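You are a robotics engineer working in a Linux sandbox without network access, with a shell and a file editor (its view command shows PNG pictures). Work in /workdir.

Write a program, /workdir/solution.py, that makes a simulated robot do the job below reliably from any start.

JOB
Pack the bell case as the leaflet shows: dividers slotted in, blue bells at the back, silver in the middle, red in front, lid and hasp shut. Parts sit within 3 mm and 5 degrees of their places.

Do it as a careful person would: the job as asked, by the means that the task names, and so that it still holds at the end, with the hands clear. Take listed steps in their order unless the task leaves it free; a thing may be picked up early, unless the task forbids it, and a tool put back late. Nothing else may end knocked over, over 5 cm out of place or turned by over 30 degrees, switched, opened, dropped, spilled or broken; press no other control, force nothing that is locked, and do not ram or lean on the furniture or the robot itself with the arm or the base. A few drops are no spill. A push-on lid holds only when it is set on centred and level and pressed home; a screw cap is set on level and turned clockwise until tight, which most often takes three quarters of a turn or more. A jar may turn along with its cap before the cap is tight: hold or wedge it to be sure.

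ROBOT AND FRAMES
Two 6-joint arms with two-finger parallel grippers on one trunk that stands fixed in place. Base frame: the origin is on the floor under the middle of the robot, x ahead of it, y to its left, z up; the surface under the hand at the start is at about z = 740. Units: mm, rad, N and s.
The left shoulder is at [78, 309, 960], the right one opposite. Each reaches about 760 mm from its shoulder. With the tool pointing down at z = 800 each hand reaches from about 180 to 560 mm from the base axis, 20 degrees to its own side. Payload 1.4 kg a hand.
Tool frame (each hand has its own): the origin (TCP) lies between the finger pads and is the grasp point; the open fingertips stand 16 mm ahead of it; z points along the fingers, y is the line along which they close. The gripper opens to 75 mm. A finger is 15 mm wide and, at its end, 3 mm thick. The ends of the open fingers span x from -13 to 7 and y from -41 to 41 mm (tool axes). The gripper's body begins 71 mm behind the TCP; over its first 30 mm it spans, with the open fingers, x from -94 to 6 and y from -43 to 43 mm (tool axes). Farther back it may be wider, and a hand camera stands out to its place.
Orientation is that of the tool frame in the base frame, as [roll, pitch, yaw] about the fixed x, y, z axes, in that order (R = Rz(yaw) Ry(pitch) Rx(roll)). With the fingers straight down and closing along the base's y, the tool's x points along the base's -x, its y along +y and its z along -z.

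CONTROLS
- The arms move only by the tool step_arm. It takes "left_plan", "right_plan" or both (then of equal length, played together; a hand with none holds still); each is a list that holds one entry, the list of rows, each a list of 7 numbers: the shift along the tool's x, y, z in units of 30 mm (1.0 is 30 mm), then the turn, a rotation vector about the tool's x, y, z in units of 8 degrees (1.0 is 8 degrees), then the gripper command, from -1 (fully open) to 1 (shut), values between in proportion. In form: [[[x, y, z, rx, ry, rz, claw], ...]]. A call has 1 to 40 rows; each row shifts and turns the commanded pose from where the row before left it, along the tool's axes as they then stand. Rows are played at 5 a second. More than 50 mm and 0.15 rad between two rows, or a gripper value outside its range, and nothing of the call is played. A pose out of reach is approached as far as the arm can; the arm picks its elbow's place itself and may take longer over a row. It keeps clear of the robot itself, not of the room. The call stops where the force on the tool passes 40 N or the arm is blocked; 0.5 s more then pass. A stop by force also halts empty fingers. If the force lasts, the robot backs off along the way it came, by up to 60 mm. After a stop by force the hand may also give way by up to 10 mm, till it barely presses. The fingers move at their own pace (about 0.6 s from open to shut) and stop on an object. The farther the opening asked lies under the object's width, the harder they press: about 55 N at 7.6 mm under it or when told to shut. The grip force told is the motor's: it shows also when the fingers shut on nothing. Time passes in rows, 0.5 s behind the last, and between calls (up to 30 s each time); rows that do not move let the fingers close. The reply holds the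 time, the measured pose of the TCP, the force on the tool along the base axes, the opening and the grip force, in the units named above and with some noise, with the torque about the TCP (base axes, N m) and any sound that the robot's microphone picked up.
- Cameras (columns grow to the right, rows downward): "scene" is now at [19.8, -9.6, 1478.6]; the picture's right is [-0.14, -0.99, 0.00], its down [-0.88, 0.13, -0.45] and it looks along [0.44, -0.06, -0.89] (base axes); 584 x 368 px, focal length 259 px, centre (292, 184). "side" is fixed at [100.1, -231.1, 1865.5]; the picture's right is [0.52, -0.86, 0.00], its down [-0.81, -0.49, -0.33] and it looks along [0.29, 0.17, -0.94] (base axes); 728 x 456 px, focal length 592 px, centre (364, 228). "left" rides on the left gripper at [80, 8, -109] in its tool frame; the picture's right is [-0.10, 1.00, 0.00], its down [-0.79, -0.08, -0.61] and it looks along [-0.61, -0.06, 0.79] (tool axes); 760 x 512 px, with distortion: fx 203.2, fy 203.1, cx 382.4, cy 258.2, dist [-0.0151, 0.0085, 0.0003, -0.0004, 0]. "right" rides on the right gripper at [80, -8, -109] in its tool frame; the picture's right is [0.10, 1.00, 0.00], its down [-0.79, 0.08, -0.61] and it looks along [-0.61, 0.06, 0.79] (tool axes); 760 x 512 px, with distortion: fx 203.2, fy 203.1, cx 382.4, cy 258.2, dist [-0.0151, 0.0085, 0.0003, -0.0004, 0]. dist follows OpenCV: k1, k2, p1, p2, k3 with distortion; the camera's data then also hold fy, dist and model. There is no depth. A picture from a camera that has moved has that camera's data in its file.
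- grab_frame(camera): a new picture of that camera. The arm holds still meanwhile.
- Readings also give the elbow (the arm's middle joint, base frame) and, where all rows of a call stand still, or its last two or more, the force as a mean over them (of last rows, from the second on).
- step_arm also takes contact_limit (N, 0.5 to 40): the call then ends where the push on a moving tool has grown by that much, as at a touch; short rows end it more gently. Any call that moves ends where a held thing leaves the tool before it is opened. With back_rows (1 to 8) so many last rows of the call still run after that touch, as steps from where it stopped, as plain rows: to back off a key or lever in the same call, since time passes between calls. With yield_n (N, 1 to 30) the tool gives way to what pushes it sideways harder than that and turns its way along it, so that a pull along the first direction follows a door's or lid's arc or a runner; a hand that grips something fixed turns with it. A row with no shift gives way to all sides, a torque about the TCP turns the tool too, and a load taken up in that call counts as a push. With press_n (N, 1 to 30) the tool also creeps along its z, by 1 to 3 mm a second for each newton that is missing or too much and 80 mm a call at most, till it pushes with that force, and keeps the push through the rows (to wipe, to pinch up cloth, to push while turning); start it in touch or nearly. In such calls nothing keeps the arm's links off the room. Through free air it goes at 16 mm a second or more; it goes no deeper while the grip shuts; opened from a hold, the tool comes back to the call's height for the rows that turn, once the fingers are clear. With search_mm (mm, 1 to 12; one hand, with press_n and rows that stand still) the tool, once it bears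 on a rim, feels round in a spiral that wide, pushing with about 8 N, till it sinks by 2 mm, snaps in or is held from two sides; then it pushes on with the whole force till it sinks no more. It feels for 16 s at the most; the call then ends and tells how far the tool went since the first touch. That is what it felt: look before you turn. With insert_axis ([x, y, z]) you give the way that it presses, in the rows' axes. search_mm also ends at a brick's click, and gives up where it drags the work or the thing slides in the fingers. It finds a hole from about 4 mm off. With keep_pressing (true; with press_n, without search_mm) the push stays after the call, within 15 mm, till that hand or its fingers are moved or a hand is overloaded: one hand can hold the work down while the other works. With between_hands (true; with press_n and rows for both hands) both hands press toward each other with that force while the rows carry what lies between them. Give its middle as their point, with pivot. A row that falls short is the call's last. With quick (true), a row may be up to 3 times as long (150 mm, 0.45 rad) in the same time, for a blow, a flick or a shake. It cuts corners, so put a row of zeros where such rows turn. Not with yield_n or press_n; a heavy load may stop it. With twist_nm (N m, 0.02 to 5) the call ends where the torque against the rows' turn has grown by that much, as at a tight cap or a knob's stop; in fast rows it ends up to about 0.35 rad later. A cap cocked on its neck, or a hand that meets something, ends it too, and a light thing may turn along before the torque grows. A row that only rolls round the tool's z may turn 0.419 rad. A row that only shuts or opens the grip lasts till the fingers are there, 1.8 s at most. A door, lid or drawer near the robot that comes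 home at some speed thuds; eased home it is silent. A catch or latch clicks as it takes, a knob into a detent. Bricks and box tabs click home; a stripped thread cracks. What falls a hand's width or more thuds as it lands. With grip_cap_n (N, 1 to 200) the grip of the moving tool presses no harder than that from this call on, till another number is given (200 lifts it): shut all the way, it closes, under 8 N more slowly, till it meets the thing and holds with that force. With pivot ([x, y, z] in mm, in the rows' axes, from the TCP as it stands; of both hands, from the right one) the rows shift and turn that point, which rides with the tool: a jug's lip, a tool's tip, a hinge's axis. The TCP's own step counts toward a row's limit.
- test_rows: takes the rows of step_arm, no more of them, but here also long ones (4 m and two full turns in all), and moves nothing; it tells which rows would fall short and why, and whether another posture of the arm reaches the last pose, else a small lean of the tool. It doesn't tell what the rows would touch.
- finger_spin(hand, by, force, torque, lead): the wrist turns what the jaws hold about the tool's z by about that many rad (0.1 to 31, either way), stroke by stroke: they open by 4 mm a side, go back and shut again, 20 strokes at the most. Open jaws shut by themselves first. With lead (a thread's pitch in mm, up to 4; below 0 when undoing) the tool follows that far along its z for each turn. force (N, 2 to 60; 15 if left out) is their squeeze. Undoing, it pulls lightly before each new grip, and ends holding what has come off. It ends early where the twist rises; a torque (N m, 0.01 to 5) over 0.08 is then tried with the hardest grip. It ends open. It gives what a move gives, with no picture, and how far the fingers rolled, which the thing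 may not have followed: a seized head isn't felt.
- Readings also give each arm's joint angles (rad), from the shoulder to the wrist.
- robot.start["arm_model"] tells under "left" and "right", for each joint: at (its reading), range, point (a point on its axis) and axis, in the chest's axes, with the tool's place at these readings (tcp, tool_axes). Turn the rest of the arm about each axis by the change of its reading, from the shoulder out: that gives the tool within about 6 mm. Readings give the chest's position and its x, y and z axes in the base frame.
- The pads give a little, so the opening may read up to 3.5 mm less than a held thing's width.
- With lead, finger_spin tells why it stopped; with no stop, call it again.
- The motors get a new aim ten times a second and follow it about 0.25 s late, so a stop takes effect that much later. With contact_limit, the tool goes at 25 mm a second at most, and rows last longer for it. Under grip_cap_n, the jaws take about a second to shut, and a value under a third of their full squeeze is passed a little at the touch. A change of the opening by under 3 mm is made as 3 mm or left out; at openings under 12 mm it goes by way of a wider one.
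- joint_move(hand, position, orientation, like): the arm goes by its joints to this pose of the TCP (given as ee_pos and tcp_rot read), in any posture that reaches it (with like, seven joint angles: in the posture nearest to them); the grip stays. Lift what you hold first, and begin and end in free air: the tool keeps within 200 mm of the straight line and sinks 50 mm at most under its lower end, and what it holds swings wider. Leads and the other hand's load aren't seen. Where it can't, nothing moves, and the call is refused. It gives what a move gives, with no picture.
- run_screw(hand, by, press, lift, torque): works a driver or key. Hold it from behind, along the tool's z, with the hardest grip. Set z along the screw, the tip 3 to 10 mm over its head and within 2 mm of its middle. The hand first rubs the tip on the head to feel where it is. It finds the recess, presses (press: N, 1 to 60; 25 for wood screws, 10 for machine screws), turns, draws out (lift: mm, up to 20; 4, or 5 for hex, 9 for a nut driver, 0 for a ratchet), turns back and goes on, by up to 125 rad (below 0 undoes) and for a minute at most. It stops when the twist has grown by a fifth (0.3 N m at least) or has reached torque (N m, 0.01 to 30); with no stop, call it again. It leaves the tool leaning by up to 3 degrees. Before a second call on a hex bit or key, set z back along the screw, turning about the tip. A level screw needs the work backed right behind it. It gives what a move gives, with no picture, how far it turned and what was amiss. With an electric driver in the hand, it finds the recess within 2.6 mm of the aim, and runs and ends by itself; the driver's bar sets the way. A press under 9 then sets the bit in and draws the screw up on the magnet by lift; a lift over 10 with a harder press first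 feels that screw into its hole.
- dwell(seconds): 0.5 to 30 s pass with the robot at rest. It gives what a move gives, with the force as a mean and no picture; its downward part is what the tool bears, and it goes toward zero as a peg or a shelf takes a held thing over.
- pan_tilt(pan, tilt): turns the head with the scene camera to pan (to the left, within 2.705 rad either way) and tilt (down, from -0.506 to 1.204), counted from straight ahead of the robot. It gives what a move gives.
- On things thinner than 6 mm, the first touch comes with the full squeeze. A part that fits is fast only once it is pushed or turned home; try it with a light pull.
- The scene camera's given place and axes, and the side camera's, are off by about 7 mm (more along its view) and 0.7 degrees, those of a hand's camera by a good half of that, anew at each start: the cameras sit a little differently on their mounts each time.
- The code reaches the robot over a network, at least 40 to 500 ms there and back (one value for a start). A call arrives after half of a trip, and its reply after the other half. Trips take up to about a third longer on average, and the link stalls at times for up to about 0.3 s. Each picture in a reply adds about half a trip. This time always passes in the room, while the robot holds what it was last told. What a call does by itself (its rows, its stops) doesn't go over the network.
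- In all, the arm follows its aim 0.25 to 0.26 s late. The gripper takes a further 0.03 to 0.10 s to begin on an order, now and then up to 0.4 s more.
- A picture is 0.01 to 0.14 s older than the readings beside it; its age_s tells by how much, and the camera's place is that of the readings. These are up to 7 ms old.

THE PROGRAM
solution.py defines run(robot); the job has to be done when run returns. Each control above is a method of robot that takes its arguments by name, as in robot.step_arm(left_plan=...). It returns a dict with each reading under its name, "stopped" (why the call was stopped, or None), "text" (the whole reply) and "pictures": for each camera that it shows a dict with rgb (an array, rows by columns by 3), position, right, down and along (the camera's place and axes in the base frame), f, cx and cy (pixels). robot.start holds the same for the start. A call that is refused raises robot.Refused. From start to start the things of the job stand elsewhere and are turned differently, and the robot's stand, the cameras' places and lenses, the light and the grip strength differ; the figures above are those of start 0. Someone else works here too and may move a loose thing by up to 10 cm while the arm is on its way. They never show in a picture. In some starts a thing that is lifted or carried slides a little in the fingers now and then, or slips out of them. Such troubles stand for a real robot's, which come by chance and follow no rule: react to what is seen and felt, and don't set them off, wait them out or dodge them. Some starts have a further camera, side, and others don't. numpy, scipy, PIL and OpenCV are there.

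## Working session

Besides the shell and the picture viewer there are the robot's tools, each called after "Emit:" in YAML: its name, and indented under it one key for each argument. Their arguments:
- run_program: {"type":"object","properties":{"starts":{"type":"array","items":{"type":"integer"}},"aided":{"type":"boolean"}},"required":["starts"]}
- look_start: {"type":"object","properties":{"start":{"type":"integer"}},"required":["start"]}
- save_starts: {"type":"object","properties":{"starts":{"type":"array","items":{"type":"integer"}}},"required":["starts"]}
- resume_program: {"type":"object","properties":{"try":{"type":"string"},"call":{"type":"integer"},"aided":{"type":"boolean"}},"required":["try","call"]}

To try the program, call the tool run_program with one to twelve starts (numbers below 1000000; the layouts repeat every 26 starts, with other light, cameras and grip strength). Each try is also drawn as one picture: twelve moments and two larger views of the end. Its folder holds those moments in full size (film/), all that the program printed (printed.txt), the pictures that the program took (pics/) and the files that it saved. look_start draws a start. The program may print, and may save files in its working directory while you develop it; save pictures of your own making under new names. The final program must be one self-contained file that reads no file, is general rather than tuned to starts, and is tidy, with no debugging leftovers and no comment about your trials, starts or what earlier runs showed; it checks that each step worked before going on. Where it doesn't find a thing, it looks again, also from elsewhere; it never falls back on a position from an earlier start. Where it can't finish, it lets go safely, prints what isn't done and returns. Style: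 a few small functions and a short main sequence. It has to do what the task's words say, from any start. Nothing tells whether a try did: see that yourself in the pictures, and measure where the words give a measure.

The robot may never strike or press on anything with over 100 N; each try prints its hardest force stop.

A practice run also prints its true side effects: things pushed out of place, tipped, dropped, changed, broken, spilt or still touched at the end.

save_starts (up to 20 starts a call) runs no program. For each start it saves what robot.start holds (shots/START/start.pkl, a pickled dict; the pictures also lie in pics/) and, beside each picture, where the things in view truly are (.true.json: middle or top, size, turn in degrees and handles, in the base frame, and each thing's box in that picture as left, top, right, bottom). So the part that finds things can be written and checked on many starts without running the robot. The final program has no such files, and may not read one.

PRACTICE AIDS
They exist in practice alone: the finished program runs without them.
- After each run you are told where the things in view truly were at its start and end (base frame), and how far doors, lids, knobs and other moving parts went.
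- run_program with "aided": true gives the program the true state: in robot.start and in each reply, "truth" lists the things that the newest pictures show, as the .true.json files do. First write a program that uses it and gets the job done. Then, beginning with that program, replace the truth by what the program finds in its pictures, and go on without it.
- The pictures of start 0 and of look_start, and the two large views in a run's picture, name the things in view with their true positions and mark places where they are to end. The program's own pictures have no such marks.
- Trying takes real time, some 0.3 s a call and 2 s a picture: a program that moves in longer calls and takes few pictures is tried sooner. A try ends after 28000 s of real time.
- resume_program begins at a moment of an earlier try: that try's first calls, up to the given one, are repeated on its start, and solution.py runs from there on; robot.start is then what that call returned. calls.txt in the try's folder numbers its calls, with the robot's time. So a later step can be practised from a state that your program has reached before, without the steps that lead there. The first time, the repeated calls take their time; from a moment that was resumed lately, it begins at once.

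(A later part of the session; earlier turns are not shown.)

```bash
cd /workdir && cat src/10_geometry.py src/20_shapes.py src/30_vision.py
```

```text
"""Packs the bell case: dividers, bells by colour, lid and hasp.

The head camera finds the case, the divider rack and the bell tray roughly. The hand cameras then
fit edge models to them, which both places them exactly and calibrates the arms. Units are mm and
degrees. A thing's frame stands on the table, with x away from the robot and y to its left.
"""
from collections import Counter
from itertools import product
from types import SimpleNamespace

import cv2
import numpy as np
from numpy.linalg import inv, norm
from scipy.spatial.transform import Rotation

TABLE = 740.0


class Trouble(Exception):
    """A step did not work out."""


# ---------------------------------------------------------------- geometry

def frame(shift=(0, 0, 0), turn=(0, 0, 0)):
    pose = np.eye(4)
    pose[:3, :3] = cv2.Rodrigues(np.radians(np.array(turn, float)))[0]
    pose[:3, 3] = shift
    return pose


def twist(six):
    return frame(six[:3], six[3:])


def untwist(pose):
    return np.r_[pose[:3, 3], Rotation.from_matrix(pose[:3, :3]).as_rotvec(degrees=True)]


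def flat(x, y, heading=0, z=0):
    return frame((x, y, z), (0, 0, heading))


def up(height):
    return frame((0, 0, height))


def tool(place, heading, tilt):
    """Hand pose with the fingers leaning from straight down toward the heading."""
    return frame(place, (0, 0, heading)) @ frame(turn=(0, 180 - tilt, 0))


def apply(pose, points):
    return np.asarray(points) @ pose[:3, :3].T + pose[:3, 3]


def unit(vectors):
    return vectors / (norm(vectors, axis=-1, keepdims=True) + 1e-9)


def box(low, high, pose=np.eye(4)):
    low, high = np.array(low, float), np.array(high, float)
    return pose @ frame((low + high) / 2), np.abs(high - low) / 2


def placed(pose, boxes):
    return [(pose @ middle, half) for middle, half in boxes]


def hidden(eye, points, boxes):
    """Which points cannot be seen from the eye."""
    blocked = np.zeros(len(points), bool)
    for middle, half in boxes:
        start = apply(inv(middle), eye)
        way = apply(inv(middle), points) - start + 1e-9
        one, other = (0.15 - half - start) / way, (half - 0.15 - start) / way
        enter, leave = np.minimum(one, other).max(1), np.maximum(one, other).min(1)
        blocked |= (enter < leave) & (enter < 1) & (leave > 0)
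    return blocked


def clearance(points, boxes):
    """Least distance from the points to the boxes, below zero inside one."""
    return min([(np.abs(apply(inv(middle), points)) - half).max(-1).min() for middle, half in boxes],
               default=np.inf)


# ---------------------------------------------------------------- shapes
# An edge sample holds its point, its tangent, a side and the change of colour toward that side.

ANY, LIGHTER, GREENER, REDDER = (0, 0, 0), (1, 1, 1), (-1, 3, -1), (2, -1, 0)
CASE_FLOOR, CASE_RIM, TRAY_FLOOR = 8.5, 56.0, 6.0
LONG, SHORT, DIVIDER_HEIGHT = 85.5, 76.5, 42.2
BELL_Z = [0, 2.5, 5, 8, 11, 15, 20, 25, 29, 33, 35.5, 37.3, 38.3,
          44, 47, 51, 55, 70, 75.5, 79, 83.6, 84.6]
BELL_R = [20.5, 20.5, 18.8, 17.6, 16.55, 15.4, 14.5, 14.1, 13.5, 11.7, 9.2, 6.4, 5,
          4.2, 4.3, 5.3, 6.05, 6.2, 5.3, 6.2, 3.8, 0]
BELL_MIDDLE, HANDLE, SKIRT, COLOURS = np.array([0, 0, 42]), 70, 22, ('blue', 'silver', 'red')
BELL_BOXES = [box((-14, -14, 0), (14, 14, 33)), box((-6, -6, 33), (6, 6, 84))]


def line(start, end, side, change, step=6):
    start, end = np.array(start, float), np.array(end, float)
    count = max(1, int(norm(end - start) / step))
    return np.array([[start + (end - start) * (i + 0.5) / count, unit(end - start), side, change]
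                     for i in range(count)])


def ring(half_x, half_y, z, change, step=6):
    """A level rectangle, with the change of colour toward its outside."""
    return np.concatenate([edge for s in (1, -1) for edge in (
        line((-half_x, s * half_y, z), (half_x, s * half_y, z), (0, s, 0), change, step),
        line((s * half_x, -half_y, z), (s * half_x, half_y, z), (s, 0, 0), change, step))])


def walls(half_x, half_y, height, thick):
    return [wall for s in (1, -1) for wall in (
        box((-half_x, s * half_y, 0), (half_x, s * (half_y - thick), height)),
        box((s * half_x, -half_y, 0), (s * (half_x - thick), half_y, height)))]


def moved(pose, edges):
    out = edges.copy()
    out[:, :3] = edges[:, :3] @ pose[:3, :3].T
    out[:, 0] += pose[:3, 3]
    return out


def lid_pose(angle):
    """The lid's frame in the case's; shut, it lies on the middle of the rim."""
    return frame((88, 0, CASE_RIM), (0, angle, 0)) @ frame((-88, 0, 0))


def hasp_pose(lid, angle):
    """The hasp's frame in the case's; shut, it hangs straight down from its pivot."""
    return lid_pose(lid) @ frame((-87.2, 0, 12.2), (0, angle, 0))


def hasp_shape(_):
    edges = [line((-1, y, -2), (-1, y, -46), (0, y, 0), ANY, 2) for y in (12.9, -12.9)]
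    return np.concatenate(edges + [line((x, -13, -46), (x, 13, -46), (0, 0, -1), ANY, 2) for x in (0, -7.3)]), []


def shut_case_shape():
    edges = [ring(85.5, 94.5, 0, LIGHTER), ring(85.5, 94.5, 103.6, ANY)]
    edges += [line((x, y, 0), (x, y, 103.6), (x, y, 0), ANY) for x, y in product((85.5, -85.5), (94.5, -94.5))]
    return np.concatenate(edges), [box((-85.5, -94.5, 0), (85.5, 94.5, 103.6))]


def case_shape():
    edges = [ring(85.5, 94.5, CASE_RIM, ANY), ring(78, 87, CASE_RIM, GREENER), ring(78, 87, 7.8, (-1, -1, -1), 9),
             ring(85.4, 94.4, 0, LIGHTER), moved(lid_pose(100), ring(85.5, 94.5, 0, LIGHTER))]
    edges += [line((-85.5, s * 94.5, 0), (-85.5, s * 94.5, CASE_RIM), (-1, s, 0), LIGHTER) for s in (1, -1)]
    boxes = walls(85.4, 94.4, CASE_RIM, 7.4)
    for quarter, (slot, wall) in enumerate([(26.25, 87), (29.25, 78)] * 2):
        turn = flat(0, 0, 90 * quarter)
        for x, s in product((slot, -slot), (1, -1)):
            boxes.append(box((x + s * 1.8, wall - 5.4, 0), (x + s * 5.8, wall, 54), turn))
            edges += [moved(turn, line((x + s * off, wall - 5.4, 10), (x + s * off, wall - 5.4, 46), (s * side, 0, 0),
                                       GREENER, 9)) for off, side in ((1.8, 1), (5.8, -1))]
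    return np.concatenate(edges), boxes


def rack_shape():
    edges = [ring(90, 99.8, 13.3, ANY), ring(90, 99.8, 0, LIGHTER), ring(85.4, 95.2, 13.3, REDDER)]
    return np.concatenate(edges), walls(90, 99.8, 13.3, 4.6)


def tray_shape():
    edges = [ring(119.8, 119.8, 13.6, (-1, 0, 1)), ring(119.8, 119.8, 0, LIGHTER), ring(115.3, 115.3, 13.6, (1, 0, -1)),
             ring(115.3, 115.3, TRAY_FLOOR, (-1, -1, -1))]
    return np.concatenate(edges), walls(119.8, 119.8, 13.6, 4.5)


def divider_shape(half):
    """A divider lies along x, with the origin in the middle of its lower edge."""
    top = DIVIDER_HEIGHT
    edges = [line((3 - half, s * 1.25, top), (half - 3, s * 1.25, top), (0, -s, 0), REDDER) for s in (1, -1)]
    for e, s in product((1, -1), (1, -1)):
        edges.append(line((e * half, s * 1.25, 3), (e * half, s * 1.25, top - 3), (-e, -s, 0), REDDER))
    return np.concatenate(edges), [box((-half, -1.25, 0), (half, 1.25, top))]


def bell_outline(eye):
    """The silhouette and the bright rings of an upright bell at the origin."""
    def surface(z, angle):
        z, angle = np.broadcast_arrays(z, angle + np.arctan2(eye[1], eye[0]))
        outward = np.c_[np.cos(angle), np.sin(angle), 0 * angle]
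        return outward * np.interp(z, BELL_Z, BELL_R)[:, None] + np.outer(z, (0, 0, 1)), outward

    z = np.r_[1:33:2.0, 33:38, 39:78:2.5, 78:84.7:0.5]
    slope = np.gradient(np.interp(z, BELL_Z, BELL_R), z)
    cosine = (np.interp(z, BELL_Z, BELL_R) + slope * (eye[2] - z)) / np.hypot(*eye[:2])
    z, slope, cosine = (value[np.abs(cosine) < 1] for value in (z, slope, cosine))
    edges = []
    for sign in (1, -1):
        points, outward = surface(z, sign * np.arccos(cosine))
        sides = outward - np.outer(slope, (0, 0, 1))
        edges.append(np.stack([points, unit(np.cross(sides, eye - points)), sides, 0 * points], 1))
    arcs = [(0, 0, np.linspace(-3, 3, 36))] + [(z + side, -side, np.linspace(-1.1, 1.1, 8))
                                               for z in (13, 27.8) for side in (1, -1)]
    for z, side, angles in arcs:
        points, outward = surface(z, angles)
        edges.append(np.stack([points, np.cross(outward, (0, 0, 1)), 0 * points + (0, 0, side) if side else outward,
                               0 * points + (abs(side), abs(side), 0)], 1))
    edges = np.concatenate(edges)
    rays = edges[:, :1] + unit(eye - edges[:, :1]) * np.arange(0, 90, 1.5)[:, None]
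    return edges[(norm(rays[..., :2], axis=-1) > np.interp(rays[..., 2], BELL_Z, BELL_R, 0, 0) - 0.15).all(1)]


def tipped(heading, tilt):
    """A bell that is tipped over its rim toward a heading, with its middle above the origin."""
    height = BELL_R[0] * np.sin(np.radians(tilt)) + BELL_MIDDLE[2] * np.cos(np.radians(tilt))
    return flat(0, 0, heading, height) @ frame(turn=(0, tilt, 0)) @ frame(-BELL_MIDDLE)


def finger_edges(gap, side):
    """Edges of the open gripper in its tool frame; the two hands are mirror images."""
    chains = [(-1, (-1, 1, 1), (-15.8, 0, 3.9), (-53.9, -2.55, -38.1)),
              (1, (-1, -1, 1), (-15.2, 0, 3.9), (-44.6, 1.93, -28.1)),
              (-1, (0, -1, 0), (5.4, -3.75, 8.9), (5.55, -7.4, -12.1), (5.8, -22.9, -50.1)),
              (1, (0, 1, 0), (5.4, 3.75, 8.9), (5.55, 7.4, -12.1), (5.55, 21.6, -46.1)),
              (1, (0, 1, 0), (3.7, 24.6, -54.1), (3.45, 24.8, -65.1)),
              (-1, (0, -1, 0), (6.1, -24.2, -62.6), (-26.9, -24, -62.8)),
              (1, (0, 0, 1), (6.1, -12, -64.2), (6.1, -30, -64.2)),
              (0, (0, 0, 1), (-0.9, -25, -70.8), (-0.9, -3, -70.8))]
    edges = np.concatenate([moved(frame((0, finger * gap / 2, 0)), line(start, end, outside, LIGHTER, 2))
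                            for finger, outside, *points in chains for start, end in zip(points, points[1:])])
    return moved(np.diag([1.0, side, 1, 1]), edges)


def hand_boxes(gap):
    """What the gripper hides from its own camera."""
    return [box((-150, -gap / 2 - wide, -200), (9, gap / 2 + wide, front))
            for wide, front in ((7, 19), (16, -12), (28, -32))]


# ---------------------------------------------------------------- vision

GAMMA = 2.2


def sample(image, pixels):
    """An image's values at a two-dimensional array of pixels."""
    return cv2.remap(image, np.float32(pixels), None, cv2.INTER_LINEAR, borderMode=cv2.BORDER_REPLICATE)


class View:
    """A picture with its camera's pose and lens."""

    def __init__(self, picture):
        self.light = cv2.GaussianBlur(np.asarray(picture['rgb'], np.float32) ** GAMMA, (0, 0), 0.6)
        self.image = self.light ** (1 / GAMMA)
        level = self.image.mean(2, keepdims=True) + 40
        dx, dy = (cv2.Sobel(self.image, cv2.CV_32F, *order) / 4 / level for order in ((1, 0), (0, 1)))
        xx, xy, yy = (dx * dx).sum(2), (dx * dy).sum(2), (dy * dy).sum(2)
        self.grain = np.dstack([xx - yy, 2 * xy]) / (xx + yy + 0.1 ** 2)[..., None]
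        self.focal = np.array([picture['f'], picture.get('fy', picture['f'])])
        self.centre = np.array([picture['cx'], picture['cy']]) - 0.5
        self.dist = picture.get('dist', np.zeros(5))
        self.pose = frame(picture['position'])
        self.pose[:3, :3] = Rotation.from_matrix(np.c_[picture['right'], picture['down'], picture['along']]).as_matrix()

    def pixels(self, points):
        local = apply(inv(self.pose), points)
        x, y = (local[..., i] / np.maximum(local[..., 2], 1) for i in (0, 1))
        k1, k2, p1, p2, _ = self.dist
        r = np.minimum(x * x + y * y, 6)
        bulge = 1 + k1 * r + k2 * r * r
        return np.stack([x * bulge + 2 * p1 * x * y + p2 * (r + 2 * x * x),
                         y * bulge + 2 * p2 * x * y + p1 * (r + 2 * y * y)], -1) * self.focal + self.centre

    def colours(self, pixels):
        return sample(self.image, pixels)

    def shows(self, points, blocks=()):
        pixels = self.pixels(points)
        inside = ((pixels > 3) & (pixels < np.array(self.image.shape[1::-1]) - 4)).all(1)
        return inside & ~hidden(self.pose[:3, 3], points, blocks)

    def across(self, edges):
        """Pixels of edge samples, and their normals toward the named side."""
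        pixels = self.pixels(edges[:, 0])
        normals = unit(self.pixels(edges[:, 0] + 0.5 * edges[:, 1]) - pixels)[:, ::-1] * (1, -1)
        toward = ((self.pixels(edges[:, 0] + 0.5 * edges[:, 2]) - pixels) * normals).sum(1)
        return pixels, normals * np.where(toward < 0, -1, 1)[:, None]

    def steps(self, pixels, normals, changes, radius):
        """Offsets and strengths of the clearest colour steps along each normal."""
        offsets = np.arange(-radius - 1, radius + 1.01, 0.5)
        rays = pixels[:, None] + offsets[:, None] * normals[:, None]
        light = sum(sample(self.light, rays + k * normals[:, None, ::-1] * (1, -1)) for k in (-1.5, 0, 1.5)) / 3
        profile = light ** (1 / GAMMA)
        rise = (profile[:, 2:] - profile[:, :-2])[:, 1:-1]
        size = norm(light[:, 2:] - light[:, :-2], axis=2)
        before, here, after = size[:, :-2], size[:, 1:-1], size[:, 2:]
        where = offsets[2:-2] + 0.25 * np.clip((before - after) / np.minimum(before - 2 * here + after, -1e-6), -1, 1)
        peak = (here >= before) & (here > after) & ((rise * changes[:, None]).sum(2) >= 0)
        contrast = (norm(rise, axis=2) / (profile[:, 2:-2].mean(2) + 40)) ** 2
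        strength = peak * contrast / (contrast + 0.12 ** 2)
        best = np.argsort(-strength, 1)[:, :3 + int(radius) // 5]
        return np.take_along_axis(where, best, 1), np.take_along_axis(strength, best, 1)


def fit(view, shape, pose_at, size, blocks, starts=150):
    """Lays a shape's edges onto the picture; returns the best x and how well it matches (0 to 1).

    pose_at(x) is the shape's pose for `size` unknowns x, each expected to be about 0 +- 1.
    shape(eye) gives its edges and boxes; blocks are other boxes that hide it.
    """
    x, chance = np.zeros(size), np.random.default_rng(0)
    for scatter, count, widths in ((1, starts, (4, 3, 3, 2, 2, 1.5, 1.5, 1, 1, 0.7)),
                                   (0.2, starts // 5 + 1, (2, 2, 1.5, 1, 1, 0.7)), (0, 1, (1, 0.7, 0.7, 0.7))):
        pose = pose_at(x)
        local, own = shape(apply(inv(pose), view.pose[:3, 3]))
        local = local[view.shows(apply(pose, local[:, 0]), placed(pose, own) + list(blocks))]
        if len(local) < 8:
            return x, 0.0
        pixels, normals = view.across(moved(pose, local))
        slopes = np.stack([((view.pixels(apply(pose_at(x + 0.01 * e), local[:, 0])) - pixels) * normals).sum(1) / 0.01
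                           for e in np.eye(size)], 1)
        radius = min(55, 4 + 3 * scatter * np.percentile(norm(slopes, axis=1), 75))
        where, strength = view.steps(pixels, normals, local[:, 3], radius)
        where = where + (slopes @ x)[:, None]
        squares = (slopes[:, :, None] * slopes[:, None]).reshape(len(slopes), -1)
        tries = x + scatter * chance.normal(size=(count, size)) * (np.arange(count) > 0)[:, None]
        for width in widths:
            weights = strength * np.exp(-0.5 * ((where - (tries @ slopes.T)[..., None]) / width) ** 2)
            aims, weights = where[np.arange(len(where)), weights.argmax(2)], weights.max(2)
            tries = np.linalg.solve((weights @ squares).reshape(count, size, size) + np.eye(size),
                                    ((weights * aims) @ slopes)[..., None])[..., 0]
        best = (weights.sum(1) - 0.5 * (tries ** 2).sum(1)).argmax()
        x = tries[best]
    return x, weights[best].sum() / max(len(local), 45)


def grid(x, y, reach_x, reach_y, step, z=TABLE):
    return np.array(list(product(x + np.arange(-reach_x, reach_x + 1, step),
                                 y + np.arange(-reach_y, reach_y + 1, step), [z])), float)


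def peaks(found, apart, count):
    """The best of some rows (score, x, y, ...) that lie apart from each other."""
    found, best = np.array(found), []
    while len(found) and len(best) < count:
        best.append(found[found[:, 0].argmax()])
        found = found[norm(found[:, 1:3] - best[-1][1:3], axis=1) > apart]
    return best


def table_cues(view):
    """Maps, from 0 to 1, of the colours that mark each thing, judged against the table's own colour."""
    wood = np.median(view.colours(view.pixels(grid(500, 130, 200, 430, 10)[None]))[0], 0)
    red, green, blue = np.log((view.image + 8) / (wood + 8)).transpose(2, 0, 1)
    felt = (green - red > 0.2) & (blue - green < 0.12) & (green < -0.2)
    lining = (red - green > 0.25) & (blue - green > 0.1)
    rim = cv2.morphologyEx(red - blue, cv2.MORPH_TOPHAT, np.ones((5, 5))) * (cv2.blur(green, (7, 7)) > -0.6)
    return {'rack': cv2.morphologyEx(np.float32(felt), cv2.MORPH_CLOSE, np.ones((11, 11))),
            'case': np.float32(0.6 * ((red - green > 0.1) & (green < -0.3)) + 0.4 * lining),
            'tray': cv2.dilate(np.clip(rim / 0.12, 0, 1), np.ones((2, 2)))}


def search_table(view, cue, marks, surround):
    """Some (x, y, heading) at which many marks fall on the cue and few of their surround."""
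    cue = cv2.GaussianBlur(cue, (0, 0), 1)

    def match(places, headings):
        scores = [sample(cue, view.pixels(places[:, None] + apply(flat(0, 0, heading), points))).mean(1) * weight
                  for heading in headings for points, weight in ((marks, 1), (surround, -0.7))]
        scores = np.add(scores[::2], scores[1::2])
        return np.c_[scores.max(0), places[:, :2], headings[scores.argmax(0)]]

    return [max(map(tuple, match(grid(x, y, 14, 14, 2), heading + np.arange(-8, 9))))[1:]
            for score, x, y, heading in peaks(match(grid(420, 70, 220, 530, 10), np.arange(-56, 57, 8)), 50, 4)
            if score > 0.2]


def likeness(view, pose, blocks, shifts=np.zeros((1, 3))):
    """How well the picture's grain runs along the outline of a bell, for each shift of its pose."""
    edges = moved(pose, bell_outline(apply(inv(pose), view.pose[:3, 3])))
    edges = edges[view.shows(edges[:, 0], blocks)]
    if len(edges) < 30:
        return np.zeros(len(shifts))
    u, v = view.across(edges)[1].T
    grain = sample(view.grain, view.pixels(edges[:, 0] + shifts[:, None]))
    return (grain * np.c_[u * u - v * v, 2 * u * v]).sum((1, 2)) / max(len(edges), 90)


def search_bells(view, stands, step, blocks):
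    """Scores and poses of likely bells, best first; each of the stands is shifted by up to half a step."""
    shifts, poses, found = grid(0, 0, step / 2 - 1, step / 2 - 1, step / 13, 0), [], []
    for pose in stands:
        scores = likeness(view, pose, blocks, shifts)
        poses.append(frame(shifts[scores.argmax()]) @ pose)
        found.append((scores.max(), *apply(poses[-1], BELL_MIDDLE)[:2], len(found)))
    return [(score, poses[int(index)]) for score, _, _, index in peaks(found, 15, 30)]


def blueness(colours):
    return np.log((colours[..., 2] + 8) / (colours[..., 0] + 8))


def skirt_blueness(view, pose, blocks):
    """The blueness at the points of a bell's skirt that the camera sees."""
    eye = apply(inv(pose), view.pose[:3, 3])
    angles = np.arctan2(eye[1], eye[0]) + np.linspace(-1, 1, 9)
    skirt = apply(pose, [np.r_[np.interp(z, BELL_Z, BELL_R) * np.array([np.cos(a), np.sin(a)]), z]
                         for z in np.r_[3:10:2, 17:26:2, 31:36:2] for a in angles])
    return blueness(view.colours(view.pixels(skirt[None])))[0, view.shows(skirt, blocks)]


def bell_colour(samples):
    """A bell's colour from the blueness of its skirt, counted from that of the table."""
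    low, high = np.percentile(np.r_[samples, 0], (15, 85))
    note('colour', low, high, len(samples))
    return 'silver' if max(high, -low) < 0.43 else 'blue' if high > -low else 'red'
```

```bash
cd /workdir && cat src/40_arm.py src/50_table.py; cat x_wrong.py
```

```text
# ---------------------------------------------------------------- arms

JOINT_LOW = np.array([-148.0, -88, 38, -88, 2, -118])
JOINT_HIGH = np.array([173.0, 118, 175, 88, 178, 118])
FULL_GAP = 75.0
WRIST_MOTOR = np.array([(x, y, z) for x in (45, 81) for y, z in ((-29, 0), (-20, -20), (0, -29), (20, -20), (29, 0))])
BODY = [box((-200, -600, 0), (200, 600, 795)), box((-200, -600, 0), (175, 600, 854)),
        box((-40, -40, 0), (40, 40, 1500)), box((18, 258, 0), (102, 342, 995)), box((18, -342, 0), (102, -258, 995))]


def wrist_pose(side, joints):
    """The frame in which the wrist's motor is fixed; side is 1 for the left arm and -1 for the right."""
    a, b, c, d = joints[:4]
    return (flat(60, 300 * side, -side * a, 960) @ frame((20, 0, 0), (0, b, 0)) @ frame((0, 0, 264), (0, c - 90, 0))
            @ frame((245, 0, 60), (0, d - 90, 0)) @ up(-74))


def forward(side, joints):
    """Tool pose for six joint angles."""
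    return (wrist_pose(side, joints) @ frame(turn=(side * (joints[4] - 90), 0, 0)) @ flat(0, 0, side * joints[5])
            @ tool((-44, 0, -166.3), 0, 0))


def inverse(side, pose):
    """Joint angles for a tool pose; out of reach, the elbow comes out straight."""
    wrist = apply(pose, (-44, 0, -166.3)) - (60, 300 * side, 960)
    swing = np.degrees(np.arctan2(wrist[1], wrist[0]))
    hand = (flat(0, 0, -swing) @ pose @ tool((0, 0, 0), 0, 0))[:3, :3]
    pitch, roll, spin = Rotation.from_matrix(hand).as_euler('YXZ')
    out, high = np.hypot(*wrist[:2]) - 20 + 74 * np.sin(pitch), wrist[2] + 74 * np.cos(pitch)
    upper, fore = 264, np.hypot(245, 60)
    bend = np.arccos(np.clip((out ** 2 + high ** 2 - upper ** 2 - fore ** 2) / (2 * upper * fore), -1, 1))
    shoulder = np.arctan2(out, high) - np.arctan2(fore * np.sin(bend), upper + fore * np.cos(bend))
    elbow = bend + np.arctan2(60, 245)
    return np.r_[-side * swing, np.degrees([shoulder, elbow, pitch - shoulder - elbow + np.pi,
                                            np.pi / 2 + side * roll, side * spin])]


def blend(side, start, end, shares):
    """Tool poses on the straight way between two, with heading and tilt changing evenly."""
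    ends = [np.r_[pose[:3, 3], Rotation.from_matrix((pose @ tool((0, 0, 0), 0, 0))[:3, :3]).as_euler('ZYX', True)]
            for pose in (start, end)]
    for step in ends:
        swing = np.degrees(np.arctan2(step[1] - 300 * side, step[0] - 60))
        step[3] = swing + (step[3] - swing + 180) % 360 - 180
    steps = [ends[0] + (ends[1] - ends[0]) * share for share in shares]
    return [tool(step[:3], step[3], -step[4]) @ frame(turn=(-step[5], 0, 0)) for step in steps]


def hand_points(gap):
    """Points on the fingers, the gripper's body, its camera and the wrist."""
    fingers = [(x, s * (gap / 2 + y), z) for s in (1, -1) for x, y, z in
               ((6, 3, 16), (-5, 3, 16), (6, 8, -12), (-40, 8, -12), (6, 24, -52), (-44, 25, -54), (-94, 26, -56))]
    body = list(product((6, -44, -94), (-43, 0, 43), (-71, -101)))
    camera = [(x, y, z) for x, z in ((63, -122), (97, -96), (111, -114), (77, -140)) for y in (-32, 0, 32)]
    return np.array(fingers + body + camera + list(product((-9, -79), (-35, 35), (-166, -200))))


class Arm:
    """Moves one hand in true coordinates, making up for joint offsets, sag and friction."""

    def __init__(self, robot, name, side):
        self.robot, self.name, self.side = robot, name, side
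        self.offsets, self.fix = np.zeros(6), np.eye(4)
        self.sag, self.drag = np.zeros(6), np.array([0.17, 0.35, 0.22, 0.25, 0.25, 0.25])
        self.opening, self.load, self.took_at = FULL_GAP, None, None
        self.tint, self.barred = 0, []
        self.read(robot.start)
        self.aim = self.joints
        self.told_mount = inv(forward(side, self.joints)) @ View(robot.start['pictures'][name]).pose
        self.mount = self.told_mount

    def read(self, reply):
        pose = frame(reply[self.name + '_ee_pos'])
        pose[:3, :3] = Rotation.from_euler('xyz', reply[self.name + '_tcp_rot']).as_matrix()
        self.joints, self.gap = inverse(self.side, pose), reply[self.name + '_finger_gap']

    @property
    def pose(self):
        return self.fix @ forward(self.side, self.joints + self.offsets)

    def holds(self):
        return self.load and (7 < self.gap < self.load.opening - 10 if self.load.is_bell else 0.7 < self.gap < 4)

    def solve(self, pose):
        return inverse(self.side, inv(self.fix) @ pose) - self.offsets

    def slack(self, poses):
        """Degrees left to the nearest joint limit."""
        joints = np.array([self.solve(pose) for pose in poses])
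        return min((joints - JOINT_LOW).min(), (JOINT_HIGH - joints).min())

    def view(self):
        view = View(self.robot.grab_frame(camera=self.name)['pictures'][self.name])
        self.joints = inverse(self.side, view.pose @ inv(self.told_mount))
        view.pose = self.pose @ self.mount
        return view

    def steps(self, aims):
        """The tool's shifts and turns from each set of joint angles to the next."""
        poses = [forward(self.side, joints) for joints in aims]
        return [untwist(inv(one) @ other) for one, other in zip(poses, poses[1:])]

    def rows(self, steps):
        return {self.name + '_plan': [[[*map(float, step / (30, 30, 30, 8, 8, 8)), 1 - 2 * self.opening / FULL_GAP]
                                       for step in steps]]}

    def reaches(self, poses):
        """Whether the robot would let the hand go through these poses."""
        rows = self.rows(self.steps([self.aim, *map(self.solve, poses)]))
        return 'fall short' not in self.robot.test_rows(**rows)['text']

    def play(self, steps, **options):
        """Sends shifts and turns of the commanded pose; returns why the arm stopped early, if it did."""
        for first in range(0, len(steps), 40):
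            reply = self.robot.step_arm(**self.rows(steps[first:first + 40]), **options)
            self.read(reply)
            if reply['stopped'] or 'out of reach' in reply['text']:
                self.aim = self.joints + self.sag
                if 'out of reach' in reply['text'] or 'forearm' in reply['text']:
                    self.barred.append(self.pose)
                return reply['stopped'] or f'the {self.name} arm fell short'
        return None

    def grip(self, opening, force=200):
        self.opening = opening
        self.play([np.zeros(6)] * (3 if force == 200 else 6), grip_cap_n=force)

    def follow(self, poses, touching=False, **options):
        """Plays a path. Each joint is led by its friction; what is missed in free air is learnt."""
        steps, last, way = [], self.joints, np.zeros(6)
        if self.slack(poses[-1:]) < -15:
            raise Trouble(f'out of reach for the {self.name} arm')
        for joints in map(self.solve, poses):
            way = np.clip(way + (joints - last) / 0.2, -1, 1)
            aim = joints + self.sag + way * self.drag
            step, = self.steps([self.aim, aim])
            steps += self.steps(np.linspace(self.aim, aim, 2 + int(max(norm(step[:3]) / 45, norm(step[3:]) / 7.7))))
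            self.aim, last = aim, joints
        stopped = self.play(steps + [np.zeros(6)] * 2, **options)
        if not stopped and not touching:
            missed = np.clip(last - self.joints, -0.6, 0.6)
            self.sag = np.clip(self.sag + 0.5 * missed, -2.5, 2.5)
            self.drag = np.clip(self.drag + 0.05 * missed * way, 0.03, 0.8)
        return stopped

    def move(self, goal, step=25, **options):
        way = untwist(inv(self.pose) @ goal)
        count = int(np.ceil(max(norm(way[:3]) / step, norm(way[3:]) / 4.5, 1)))
        shares = 0.5 - 0.5 * np.cos(np.pi * np.arange(1, count + 1) / count)
        return self.follow(blend(self.side, self.pose, goal, shares), **options)

    def go(self, goal, step=25):
        stopped = self.move(goal, step)
        if stopped:
            raise Trouble(stopped)

    def settle(self, goal, point=(0, 0, 0), within=0.8):
        """Nudges the command until a point that rides with the tool is where the goal pose has it."""
        sent = apply(self.pose, point)
        for _ in range(9):
            error = apply(goal, point) - apply(self.pose, point)
            if norm(error * (1, 1, 0.35)) < within:
                return
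            if norm(sent - apply(self.pose, point)) > 18:
                raise Trouble(f'the {self.name} hand is held back')
            aim, count = forward(self.side, self.aim), int(norm(error) / 5) + 2
            self.aim, sent = inverse(self.side, frame(0.75 * error) @ aim), sent + 0.75 * error
            stopped = self.play([np.r_[0.75 * error @ aim[:3, :3] / count, 0, 0, 0]] * count + [np.zeros(6)])
            if stopped:
                raise Trouble(stopped)


# ---------------------------------------------------------------- what stands on the table

class Part:
    """A divider or a bell; its pose counts from its holder, which is a thing or an arm."""

    def __init__(self, kind, holder, pose):
        self.kind, self.holder, self.local = kind, holder, pose
        self.is_bell = kind not in ('long', 'short')
        self.half = {'long': LONG, 'short': SHORT}.get(kind)
        self.solid = divider_shape(self.half) if self.half else (np.zeros((0, 4, 3)), BELL_BOXES)
        self.extent = (21, 21, 84) if self.is_bell else (self.half, 2, DIVIDER_HEIGHT)
        self.grip_height, self.lift = (HANDLE, 96) if self.is_bell else (38, 62)
        self.tilt = self.origin = self.bound = None
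        self.packed, self.tries = False, 0

    @property
    def pose(self):
        return self.holder.pose @ self.local

    @property
    def lean(self):
        return np.degrees(np.arccos(min(self.pose[2, 2], 1)))

    @property
    def opening(self):
        return 46 if self.grip_height == SKIRT else 26

    def shape(self, eye):
        return (bell_outline(eye), []) if self.is_bell else self.solid

    def hull(self):
        x, y, z = self.extent
        return box((-x, -y, 0), (x, y, z), self.pose)

    def corners(self):
        x, y, z = self.extent
        return np.array(list(product((-x, 0, x), (-y, y), (0, z / 2))))


class Thing:
    """The case, the rack or the tray."""

    def __init__(self, table, index, name, shape, marks, surround):
        self.table, self.name, self.slots = table, name, slice(12 + 3 * index, 15 + 3 * index)
        self.bare, self.marks, self.surround, self.usual_match = shape, marks, surround, 0

    @property
    def pose(self):
        return flat(*self.table.state[self.slots], TABLE)

    def parts(self):
        return [part for part in self.table.parts if part.holder is self]

    def landmarks(self):
        """The parts that help to place the thing; packed bells do not, as they are checked against it."""
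        return [part for part in self.parts() if not (part.is_bell and self is self.table.case)]

    def shape(self, eye):
        edges = [moved(part.local, part.shape(apply(inv(part.local), eye))[0]) for part in self.landmarks()]
        return (np.concatenate([self.bare[0]] + edges),
                self.bare[1] + [block for part in self.parts() if not part.is_bell
                                for block in placed(part.local, part.solid[1])])


class Table:
    """Keeps a Kalman estimate of both arms' joint offsets and of where the things stand."""

    def __init__(self, robot):
        def marks(half_x, half_y, z, limit=np.inf):
            points = ring(half_x, half_y, z, ANY, 20)[:, 0]
            return points[points[:, 0] < limit]

        self.robot, self.parts, self.lid, self.hasp = robot, [], 100.0, 80.0
        self.left, self.right = self.arms = Arm(robot, 'left', 1), Arm(robot, 'right', -1)
        self.state, self.cov = np.zeros(21), np.diag([1.5 ** 2] * 12 + [0.0] * 9)
        self.top = SimpleNamespace(pose=up(TABLE), bare=([], []))
        self.lost_at, self.strays, self.shaken = None, [], False
        lid = lid_pose(self.lid)
        self.case = Thing(self, 0, 'case', case_shape(),
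                          np.r_[marks(80, 88, 52), marks(80, 88, 8), marks(40, 55, 8),
                                apply(lid, np.r_[marks(80, 88, 4), marks(80, 88, 40)])],
                          np.r_[marks(100, 112, 0, 60), apply(lid, marks(100, 112, 45, 60))])
        self.rack = Thing(self, 1, 'rack', rack_shape(), marks(78, 88, 8), marks(98, 108, 8))
        self.tray = Thing(self, 2, 'tray', tray_shape(), marks(117.5, 117.5, 11),
                          np.r_[marks(103, 103, 11), marks(133, 133, 11)])

    def other(self, arm):
        return self.left if arm is self.right else self.right

    def lose(self, part):
        """Forgets where a bell is; a divider that left the hand is next sought where it was taken."""
        if part.is_bell:
            self.lost_at = apply(part.pose, BELL_MIDDLE)
            self.shaken |= norm(self.lost_at[:2] - self.case.pose[:2, 3]) < 150
            self.parts.remove(part)
        elif part.holder in self.arms:
            part.holder, part.local = part.origin

    def missing(self):
        """The colours of the bells whose places are not known."""
        return list((Counter(COLOURS * 3) - Counter(part.kind for part in self.parts)).elements())

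    def ground(self, x, y, lying=False):
        """The frame on which a bell would rest there; in the case, a lying one rests on the dividers."""
        for thing, half, z in ((self.tray, 120, TRAY_FLOOR), (self.case, 90, CASE_FLOOR + lying * DIVIDER_HEIGHT)):
            if np.abs(apply(inv(thing.pose), (x, y, TABLE))).max() < half:
                return frame((x, y, TABLE + z))
        return frame((x, y, TABLE))

    def admits(self, bell, margin=3):
        """Whether a missing bell could be there: above the ground, and with its axis clear of other things."""
        axis = apply(bell.pose, [(0, 0, 10), (0, 0, 25), (0, 0, 75)])
        others = [block for part in self.parts for block in placed(part.pose, part.solid[1])]
        others += placed(self.case.pose, self.case.bare[1][:4])
        return (bell.kind in self.missing() and clearance(axis[:2], others) > margin
                and all(z > self.ground(x, y)[2, 3] - 4 for x, y, z in axis))

    def doubt(self, thing, mm, degrees):
        extra = np.zeros(21)
        extra[thing.slots] = mm ** 2, mm ** 2, degrees ** 2
        return np.diag(extra)

    def spot(self, view, thing):
        """Finds a thing anywhere in a picture of the head camera; tells whether it did."""
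        def refine(place):
            x, match = fit(view, thing.shape, lambda x: flat(*(place + x * (12, 8, 3)), TABLE), 3, [])
            note('spot', thing.name, place + x * (12, 8, 3), match)
            return match, *(place + x * (12, 8, 3))

        places = search_table(view, table_cues(view)[thing.name], thing.marks, thing.surround)
        match, *place = max(map(refine, places), default=[0])
        if match < 0.25:
            return False
        if norm((place - self.state[thing.slots]) / (30, 30, 5)) > 1:
            self.state[thing.slots] = place
            self.cov[thing.slots], self.cov[:, thing.slots] = 0, 0
        self.cov += self.doubt(thing, 9, 1.5)
        return True

    def blocks(self, arm, *without):
        """What hides things from a hand's camera."""
        boxes = [block for part in self.parts if part not in without for block in placed(part.pose, part.solid[1])]
        if self.case not in without:
            boxes += placed(self.case.pose, self.case.bare[1][:4]) + [self.lid_box()]
        return boxes + placed(arm.pose, hand_boxes(arm.gap))

    def lid_box(self):
        return box((-86, -95, 0), (86, 95, 48), self.case.pose @ lid_pose(self.lid))

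    def look(self, arm, thing):
        """Fits a thing in a new picture of the hand's camera, and corrects the arm by it."""
        def in_tool(state):
            return inv(forward(arm.side, arm.joints + state[own])) @ flat(*state[thing.slots], TABLE)

        view, own = arm.view(), slice(0, 6) if arm is self.left else slice(6, 12)
        if thing is self.top:
            return view
        guess, noise = in_tool(self.state), np.diag([0.8, 0.8, 0.8, 0.25, 0.25, 0.25]) ** 2
        slopes = np.stack([untwist(in_tool(self.state + 0.01 * e) @ inv(guess)) / 0.01 for e in np.eye(21)], 1)
        hand, blocks, found = arm.pose, self.blocks(arm, thing, *thing.landmarks()), []
        for mm, degrees, starts in ((2, 1, 150), (12, 5, 700)):
            spread = np.linalg.cholesky(slopes @ (self.cov + self.doubt(thing, mm, degrees)) @ slopes.T + 3 * noise)
            x, match = fit(view, thing.shape, lambda x: hand @ twist(spread @ x) @ guess, 6, blocks, starts)
            found.append((match, *spread @ x))
            if match > 0.55:
                break
        match, *error = max(found)
        surprise = error @ inv(slopes @ self.cov @ slopes.T + noise) @ error
        note('look', arm.name, thing.name, match, np.array(error), surprise)
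        as_expected = norm(np.divide(error, (3, 3, 3, 1, 1, 1))) < 1
        if match < (0.2 if as_expected else max(0.3, thing.usual_match * (0.6 if surprise < 150 else 0.85))):
            thing.usual_match = 0
            raise Trouble(f'the {thing.name} is not where it was')
        thing.usual_match = ((thing.usual_match or match) + match) / 2
        self.cov += self.doubt(thing, 20, 8) if surprise > 20 else self.doubt(thing, 0.2, 0.1)
        gain = self.cov @ slopes.T @ inv(slopes @ self.cov @ slopes.T + noise)
        self.state, self.cov = self.state + gain @ error, self.cov - gain @ slopes @ self.cov
        self.left.offsets, self.right.offsets = self.state[:6], self.state[6:12]
        arm.fix = thing.pose @ inv(twist(error) @ guess) @ inv(forward(arm.side, arm.joints + arm.offsets))
        view.pose = arm.pose @ arm.mount
        return view

    def measure(self, view, arm, part, spread, starts=60):
        """Refines a part's pose along the axes that the spread allows; returns the match."""
        def change(x):
            return up(pivot) @ twist(axes @ x) @ up(-pivot)

        axes, pose = np.diag(spread)[:, np.array(spread) > 0], part.pose
        pivot = part.grip_height if part.holder is arm else BELL_MIDDLE[2]
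        blocks = self.blocks(arm, part)
        if part.holder is not arm:
            blocks += placed(part.holder.pose, part.holder.bare[1])
        x, match = fit(view, part.shape, lambda x: pose @ change(x), axes.shape[1], blocks, starts)
        note('measure', part.kind, match, axes @ x)
        part.local = part.local @ change(x)
        return match

    def obstacles(self, *without):
        """What a hand has to keep clear of; the leaflet stands behind the tray."""
        boxes = [self.lid_box(), box((-8, -14, -47), (2, 14, 2), self.case.pose @ hasp_pose(self.lid, self.hasp)),
                 box((-999, -999, 0), (999, 999, TABLE)), box((150, -260, 0), (300, 200, 330), self.tray.pose),
                 box((-120, -120, -50), (120, 120, TRAY_FLOOR), self.tray.pose)]
        boxes += [wall for thing in (self.case, self.rack, self.tray) for wall in placed(thing.pose, thing.bare[1][:4])]
        standing = [part for part in self.parts if part not in without and part.holder not in self.arms]
        return boxes + BODY + [part.hull() for part in standing]

    def room(self, arm, poses, points, *without):
        """The least of the clearance in mm and the joints' slack in degrees over some poses."""
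        points = [apply(pose, points) for pose in poses]
        points += [apply(wrist_pose(arm.side, arm.solve(pose)), WRIST_MOTOR) for pose in poses]
        return min(clearance(np.concatenate(points), self.obstacles(*without)), arm.slack(poses) + 2)

    def travel(self, arm, goal):
        """Takes a hand to the goal, drawing it back on the way as far as the lid and the rest require."""
        def room(route):
            stops = [arm.pose] + route
            return self.room(arm, [pose for a, b in zip(stops, stops[1:])
                                   for pose in blend(arm.side, a, b, np.linspace(0, 1, 12))], points)

        points = hand_points(max(arm.gap, arm.opening))
        if arm.load:
            points = np.r_[points, apply(arm.load.local, arm.load.corners())]
        height = max(arm.pose[2, 3], goal[2, 3], TABLE + 150)
        turned = frame(arm.pose[:3, 3] - goal[:3, 3]) @ goal
        routes = [[goal]] + [[frame((-back, 0, height - pose[2, 3])) @ pose for pose in (first, goal)] + [goal]
                             for first in (arm.pose, turned) for back in (0, 40, 80, 120, 160)]
        enough = min(self.room(arm, [arm.pose, goal], points) - 2, 15)
        route = max(routes, key=lambda route: min(room(route), enough))
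        note('travel', arm.name, len(route), room(route), enough)
        for pose in route:
            arm.go(pose)


def run(robot):
    """wrong beliefs: dividers off along their length in the hand, things believed elsewhere"""
    global pick, survey
    table = Table(robot); flip = 1 if robot.start['left_ee_pos'][0] * 10 % 2 < 1 else -1
    offs = [5 * flip, -5 * flip, 8 * flip, -8 * flip]; p0, s0 = pick, survey; first = [1]
    def shove(thing, *d):
        table.state[thing.slots] += d; note('SHOVE', thing.name, np.array(d))
    def pick(table, arm, part, *a):
        p0(table, arm, part, *a)
        if not part.is_bell and offs:
            o = offs.pop(0); part.local = part.local @ flat(o, 0); note('OFF', o)
            if len(offs) == 2: shove(table.case, -30, 55 * flip, 8)
    def survey(table):
        s0(table)
        if first: first.pop(); shove(table.case, -20, -65 * flip, -10)
    attempt(table, prepare)
    for i in range(1, 8):
        if i == 1: shove(table.rack, 35, 55 * flip, -8)
        if i == 5: shove(table.tray, -45, -60 * flip, 10)
        if i == 7: shove(table.tray, 5, 72 * flip, 0)
        if not attempt(table, pack, i): print('FAILED', i); break
    attempt(table, withdraw)
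```

```bash
cd /workdir && grep -v spot runs/047_start64/notes.txt | cut -c1-160 | awk '$1>330 && $1<476' | head -n 100; ls runs/047_start64 runs/047_start71
```

```text
332 grip 1.60 [ 0.4  0.7  0.7 -0.1  0.2 -0.2]
333 OFF 8
333 travel left 1 13.18 11.84
335 look left case 0.68 [ 1.2 -1.3 -0.0  0.2 -0.1  0.3] 5.81
335 measure short 0.44 [-0.1  0.5 -0.1  0.0 -0.2 -0.3]
335 gauge short 0.44 [-0.2  0.5 -0.1  0.0 -0.2 -0.3]
344 look left case 0.67 [ 0.6 -0.6 -0.0  0.1 -0.1  0.1] 1.41
344 hover [-0.2  1.1 -0.9]
347 look left case 0.68 [ 0.6 -0.4  0.0  0.2 -0.1  0.1] 1.20
347 hover [ 0.0  1.0 -0.1]
349 look left case 0.67 [-0.0  0.3 -0.1  0.1 -0.1 -0.0] 0.47
349 hover [ 0.1  1.0 -0.1]
354 look left case 0.68 [-0.3  0.7  0.3  0.1 -0.0 -0.1] 0.97
354 hover [-0.1  1.0 -0.7]
356 look left case 0.67 [-0.3  0.7  0.3  0.1 -0.0 -0.1] 1.18
356 hover [-0.2  0.9 -0.8]
357 down 32 [ 0.7 -1.7 44.2 -0.4 -0.2 -0.2]
359 down 39 [ 1.3 -1.7 45.3 -0.2 -0.4 -0.3]
361 down 28 [ 2.5 -2.3 41.9 -0.6 -0.8 -0.4]
368 look left case 0.67 [-0.4  0.7  0.3  0.0 -0.1 -0.1] 1.21
368 hover [0.1 0.5 1.7]
369 down 32 [ 1.8 -1.0 40.7 -0.1 -0.1 -0.1]
371 down 39 [ 2.8 -0.5 41.6  0.1  0.1 -0.2]
373 down 28 [ 3.6 -1.9 38.4 -0.5 -0.4 -0.3]
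377 look left case 0.66 [ 0.1 -1.3 -0.1  0.1  0.1  0.2] 3.03
377 hover [-0.1 -1.9  0.1]
381 look left case 0.67 [ 0.3 -1.1  0.1  0.0  0.1  0.1] 2.39
381 hover [-0.1  1.0 -0.5]
383 look left case 0.66 [ 0.1 -0.7  0.1  0.0  0.1  0.1] 1.07
383 hover [-0.2  1.1 -0.6]
385 look left case 0.65 [-0.2  0.0  0.2  0.0  0.1 -0.0] 0.29
385 hover [-0.1  1.0 -0.1]
389 look left case 0.66 [ 0.1 -0.1  0.2  0.0  0.1  0.1] 0.41
389 hover [-0.5 -0.2 -0.8]
390 down 32 [-3.3 -0.8 38.4 -0.1 -0.2 -0.1]
392 down 39 [-3.5  0.3 39.1  0.3 -0.0 -0.0]
394 down 28 [-3.6 -0.8 38.4 -0.5 -0.3 -0.2]
400 look left case 0.69 [-0.2  1.5  0.4 -0.1 -0.0 -0.2] 3.86
400 hover [0.5 1.8 0.6]
402 look left case 0.68 [-0.2  1.0  0.3 -0.1 -0.0 -0.2] 1.79
402 hover [0.2 0.6 0.6]
403 down 32 [ 4.0 -0.6 37.5 -0.1 -0.1 -0.0]
405 down 39 [ 4.3 -0.7 38.0  0.1  0.0 -0.3]
407 down 28 [ 5.3 -1.2 37.3 -0.2 -0.1 -0.4]
411 look left case 0.66 [ 0.3 -1.3 -0.3 -0.0  0.1  0.1] 3.00
411 hover [-0.2 -2.3  0.4]
415 look left case 0.64 [ 0.0 -1.1 -0.2 -0.0  0.1  0.1] 2.11
415 hover [ 0.2  0.6 -0.5]
416 down 32 [-7.0  0.3 37.9 -0.2 -0.1  0.1]
418 down 39 [-7.3  0.3 39.0  0.1 -0.2 -0.0]
420 down 28 [-5.6 -0.2 38.1  0.2 -0.3 -0.2]
430 look left case 0.67 [-0.1  0.5 -0.0 -0.0  0.0 -0.2] 0.64
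430 hover [-0.4  1.7  1.1]
440 look left case 0.68 [-0.1  0.5 -0.1 -0.1  0.1 -0.1] 0.61
440 hover [1.0 0.2 1.5]
443 look left case 0.68 [ 0.0  0.5 -0.1 -0.0  0.1 -0.1] 0.42
443 hover [0.3 0.3 0.4]
444 down 32 [ 7.4 -0.3 36.3  0.1 -0.2 -0.1]
445 down 15 [ 6.7 -1.1 34.7 -0.1  0.0 -0.2]
446 down -3 [ 7.5 -0.4 31.7 -0.4 -0.2 -0.2]
447 TROUBLE a divider sticks in its slots
448 travel left 1 16.30 14.30
452 travel left 1 13.84 11.84
454 look left case 0.68 [ 0.7 -0.8  0.2  0.0  0.0  0.2] 0.25
454 measure short 0.35 [ 0.0  0.0  0.5  0.0  0.3 -0.1]
454 gauge short 0.35 [ 0.2 -0.0  0.5  0.0  0.3 -0.1]
458 look left case 0.67 [ 0.0 -0.1 -0.0  0.0 -0.1 -0.0] 0.13
458 hover [-0.2 -0.0  1.1]
459 down 32 [ 0.1  0.5 35.8  0.0  0.0  0.1]
460 down 15 [ 0.7 -0.5 31.6 -0.2 -0.4 -0.1]
461 down -3 [ 1.6 -0.6 25.8 -0.5 -0.7 -0.0]
462 TROUBLE a divider sticks in its slots
463 travel left 1 20.31 15
467 travel left 1 13.84 11.84
469 look left case 0.68 [-0.1 -0.2  0.2 -0.1  0.0 -0.0] 0.14
469 measure short 0.30 [-0.0 -0.0  0.2  0.0  0.1 -0.1]
469 gauge short 0.30 [ 0.0 -0.1  0.2  0.0  0.1 -0.1]
472 look left case 0.66 [-0.2  0.6  0.4 -0.1 -0.1 -0.1] 0.75
472 hover [-0.4  1.1  1.0]
474 look left case 0.67 [-0.3  0.7  0.4 -0.0 -0.1 -0.1] 1.03
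474 hover [-0.3  1.1  1.0]
runs/047_start64:
calls.txt
film.png
notes.txt
printed.txt
solution.py

runs/047_start71:
calls.txt
film.png
log.pkl
notes.txt
printed.txt
solution.py
```

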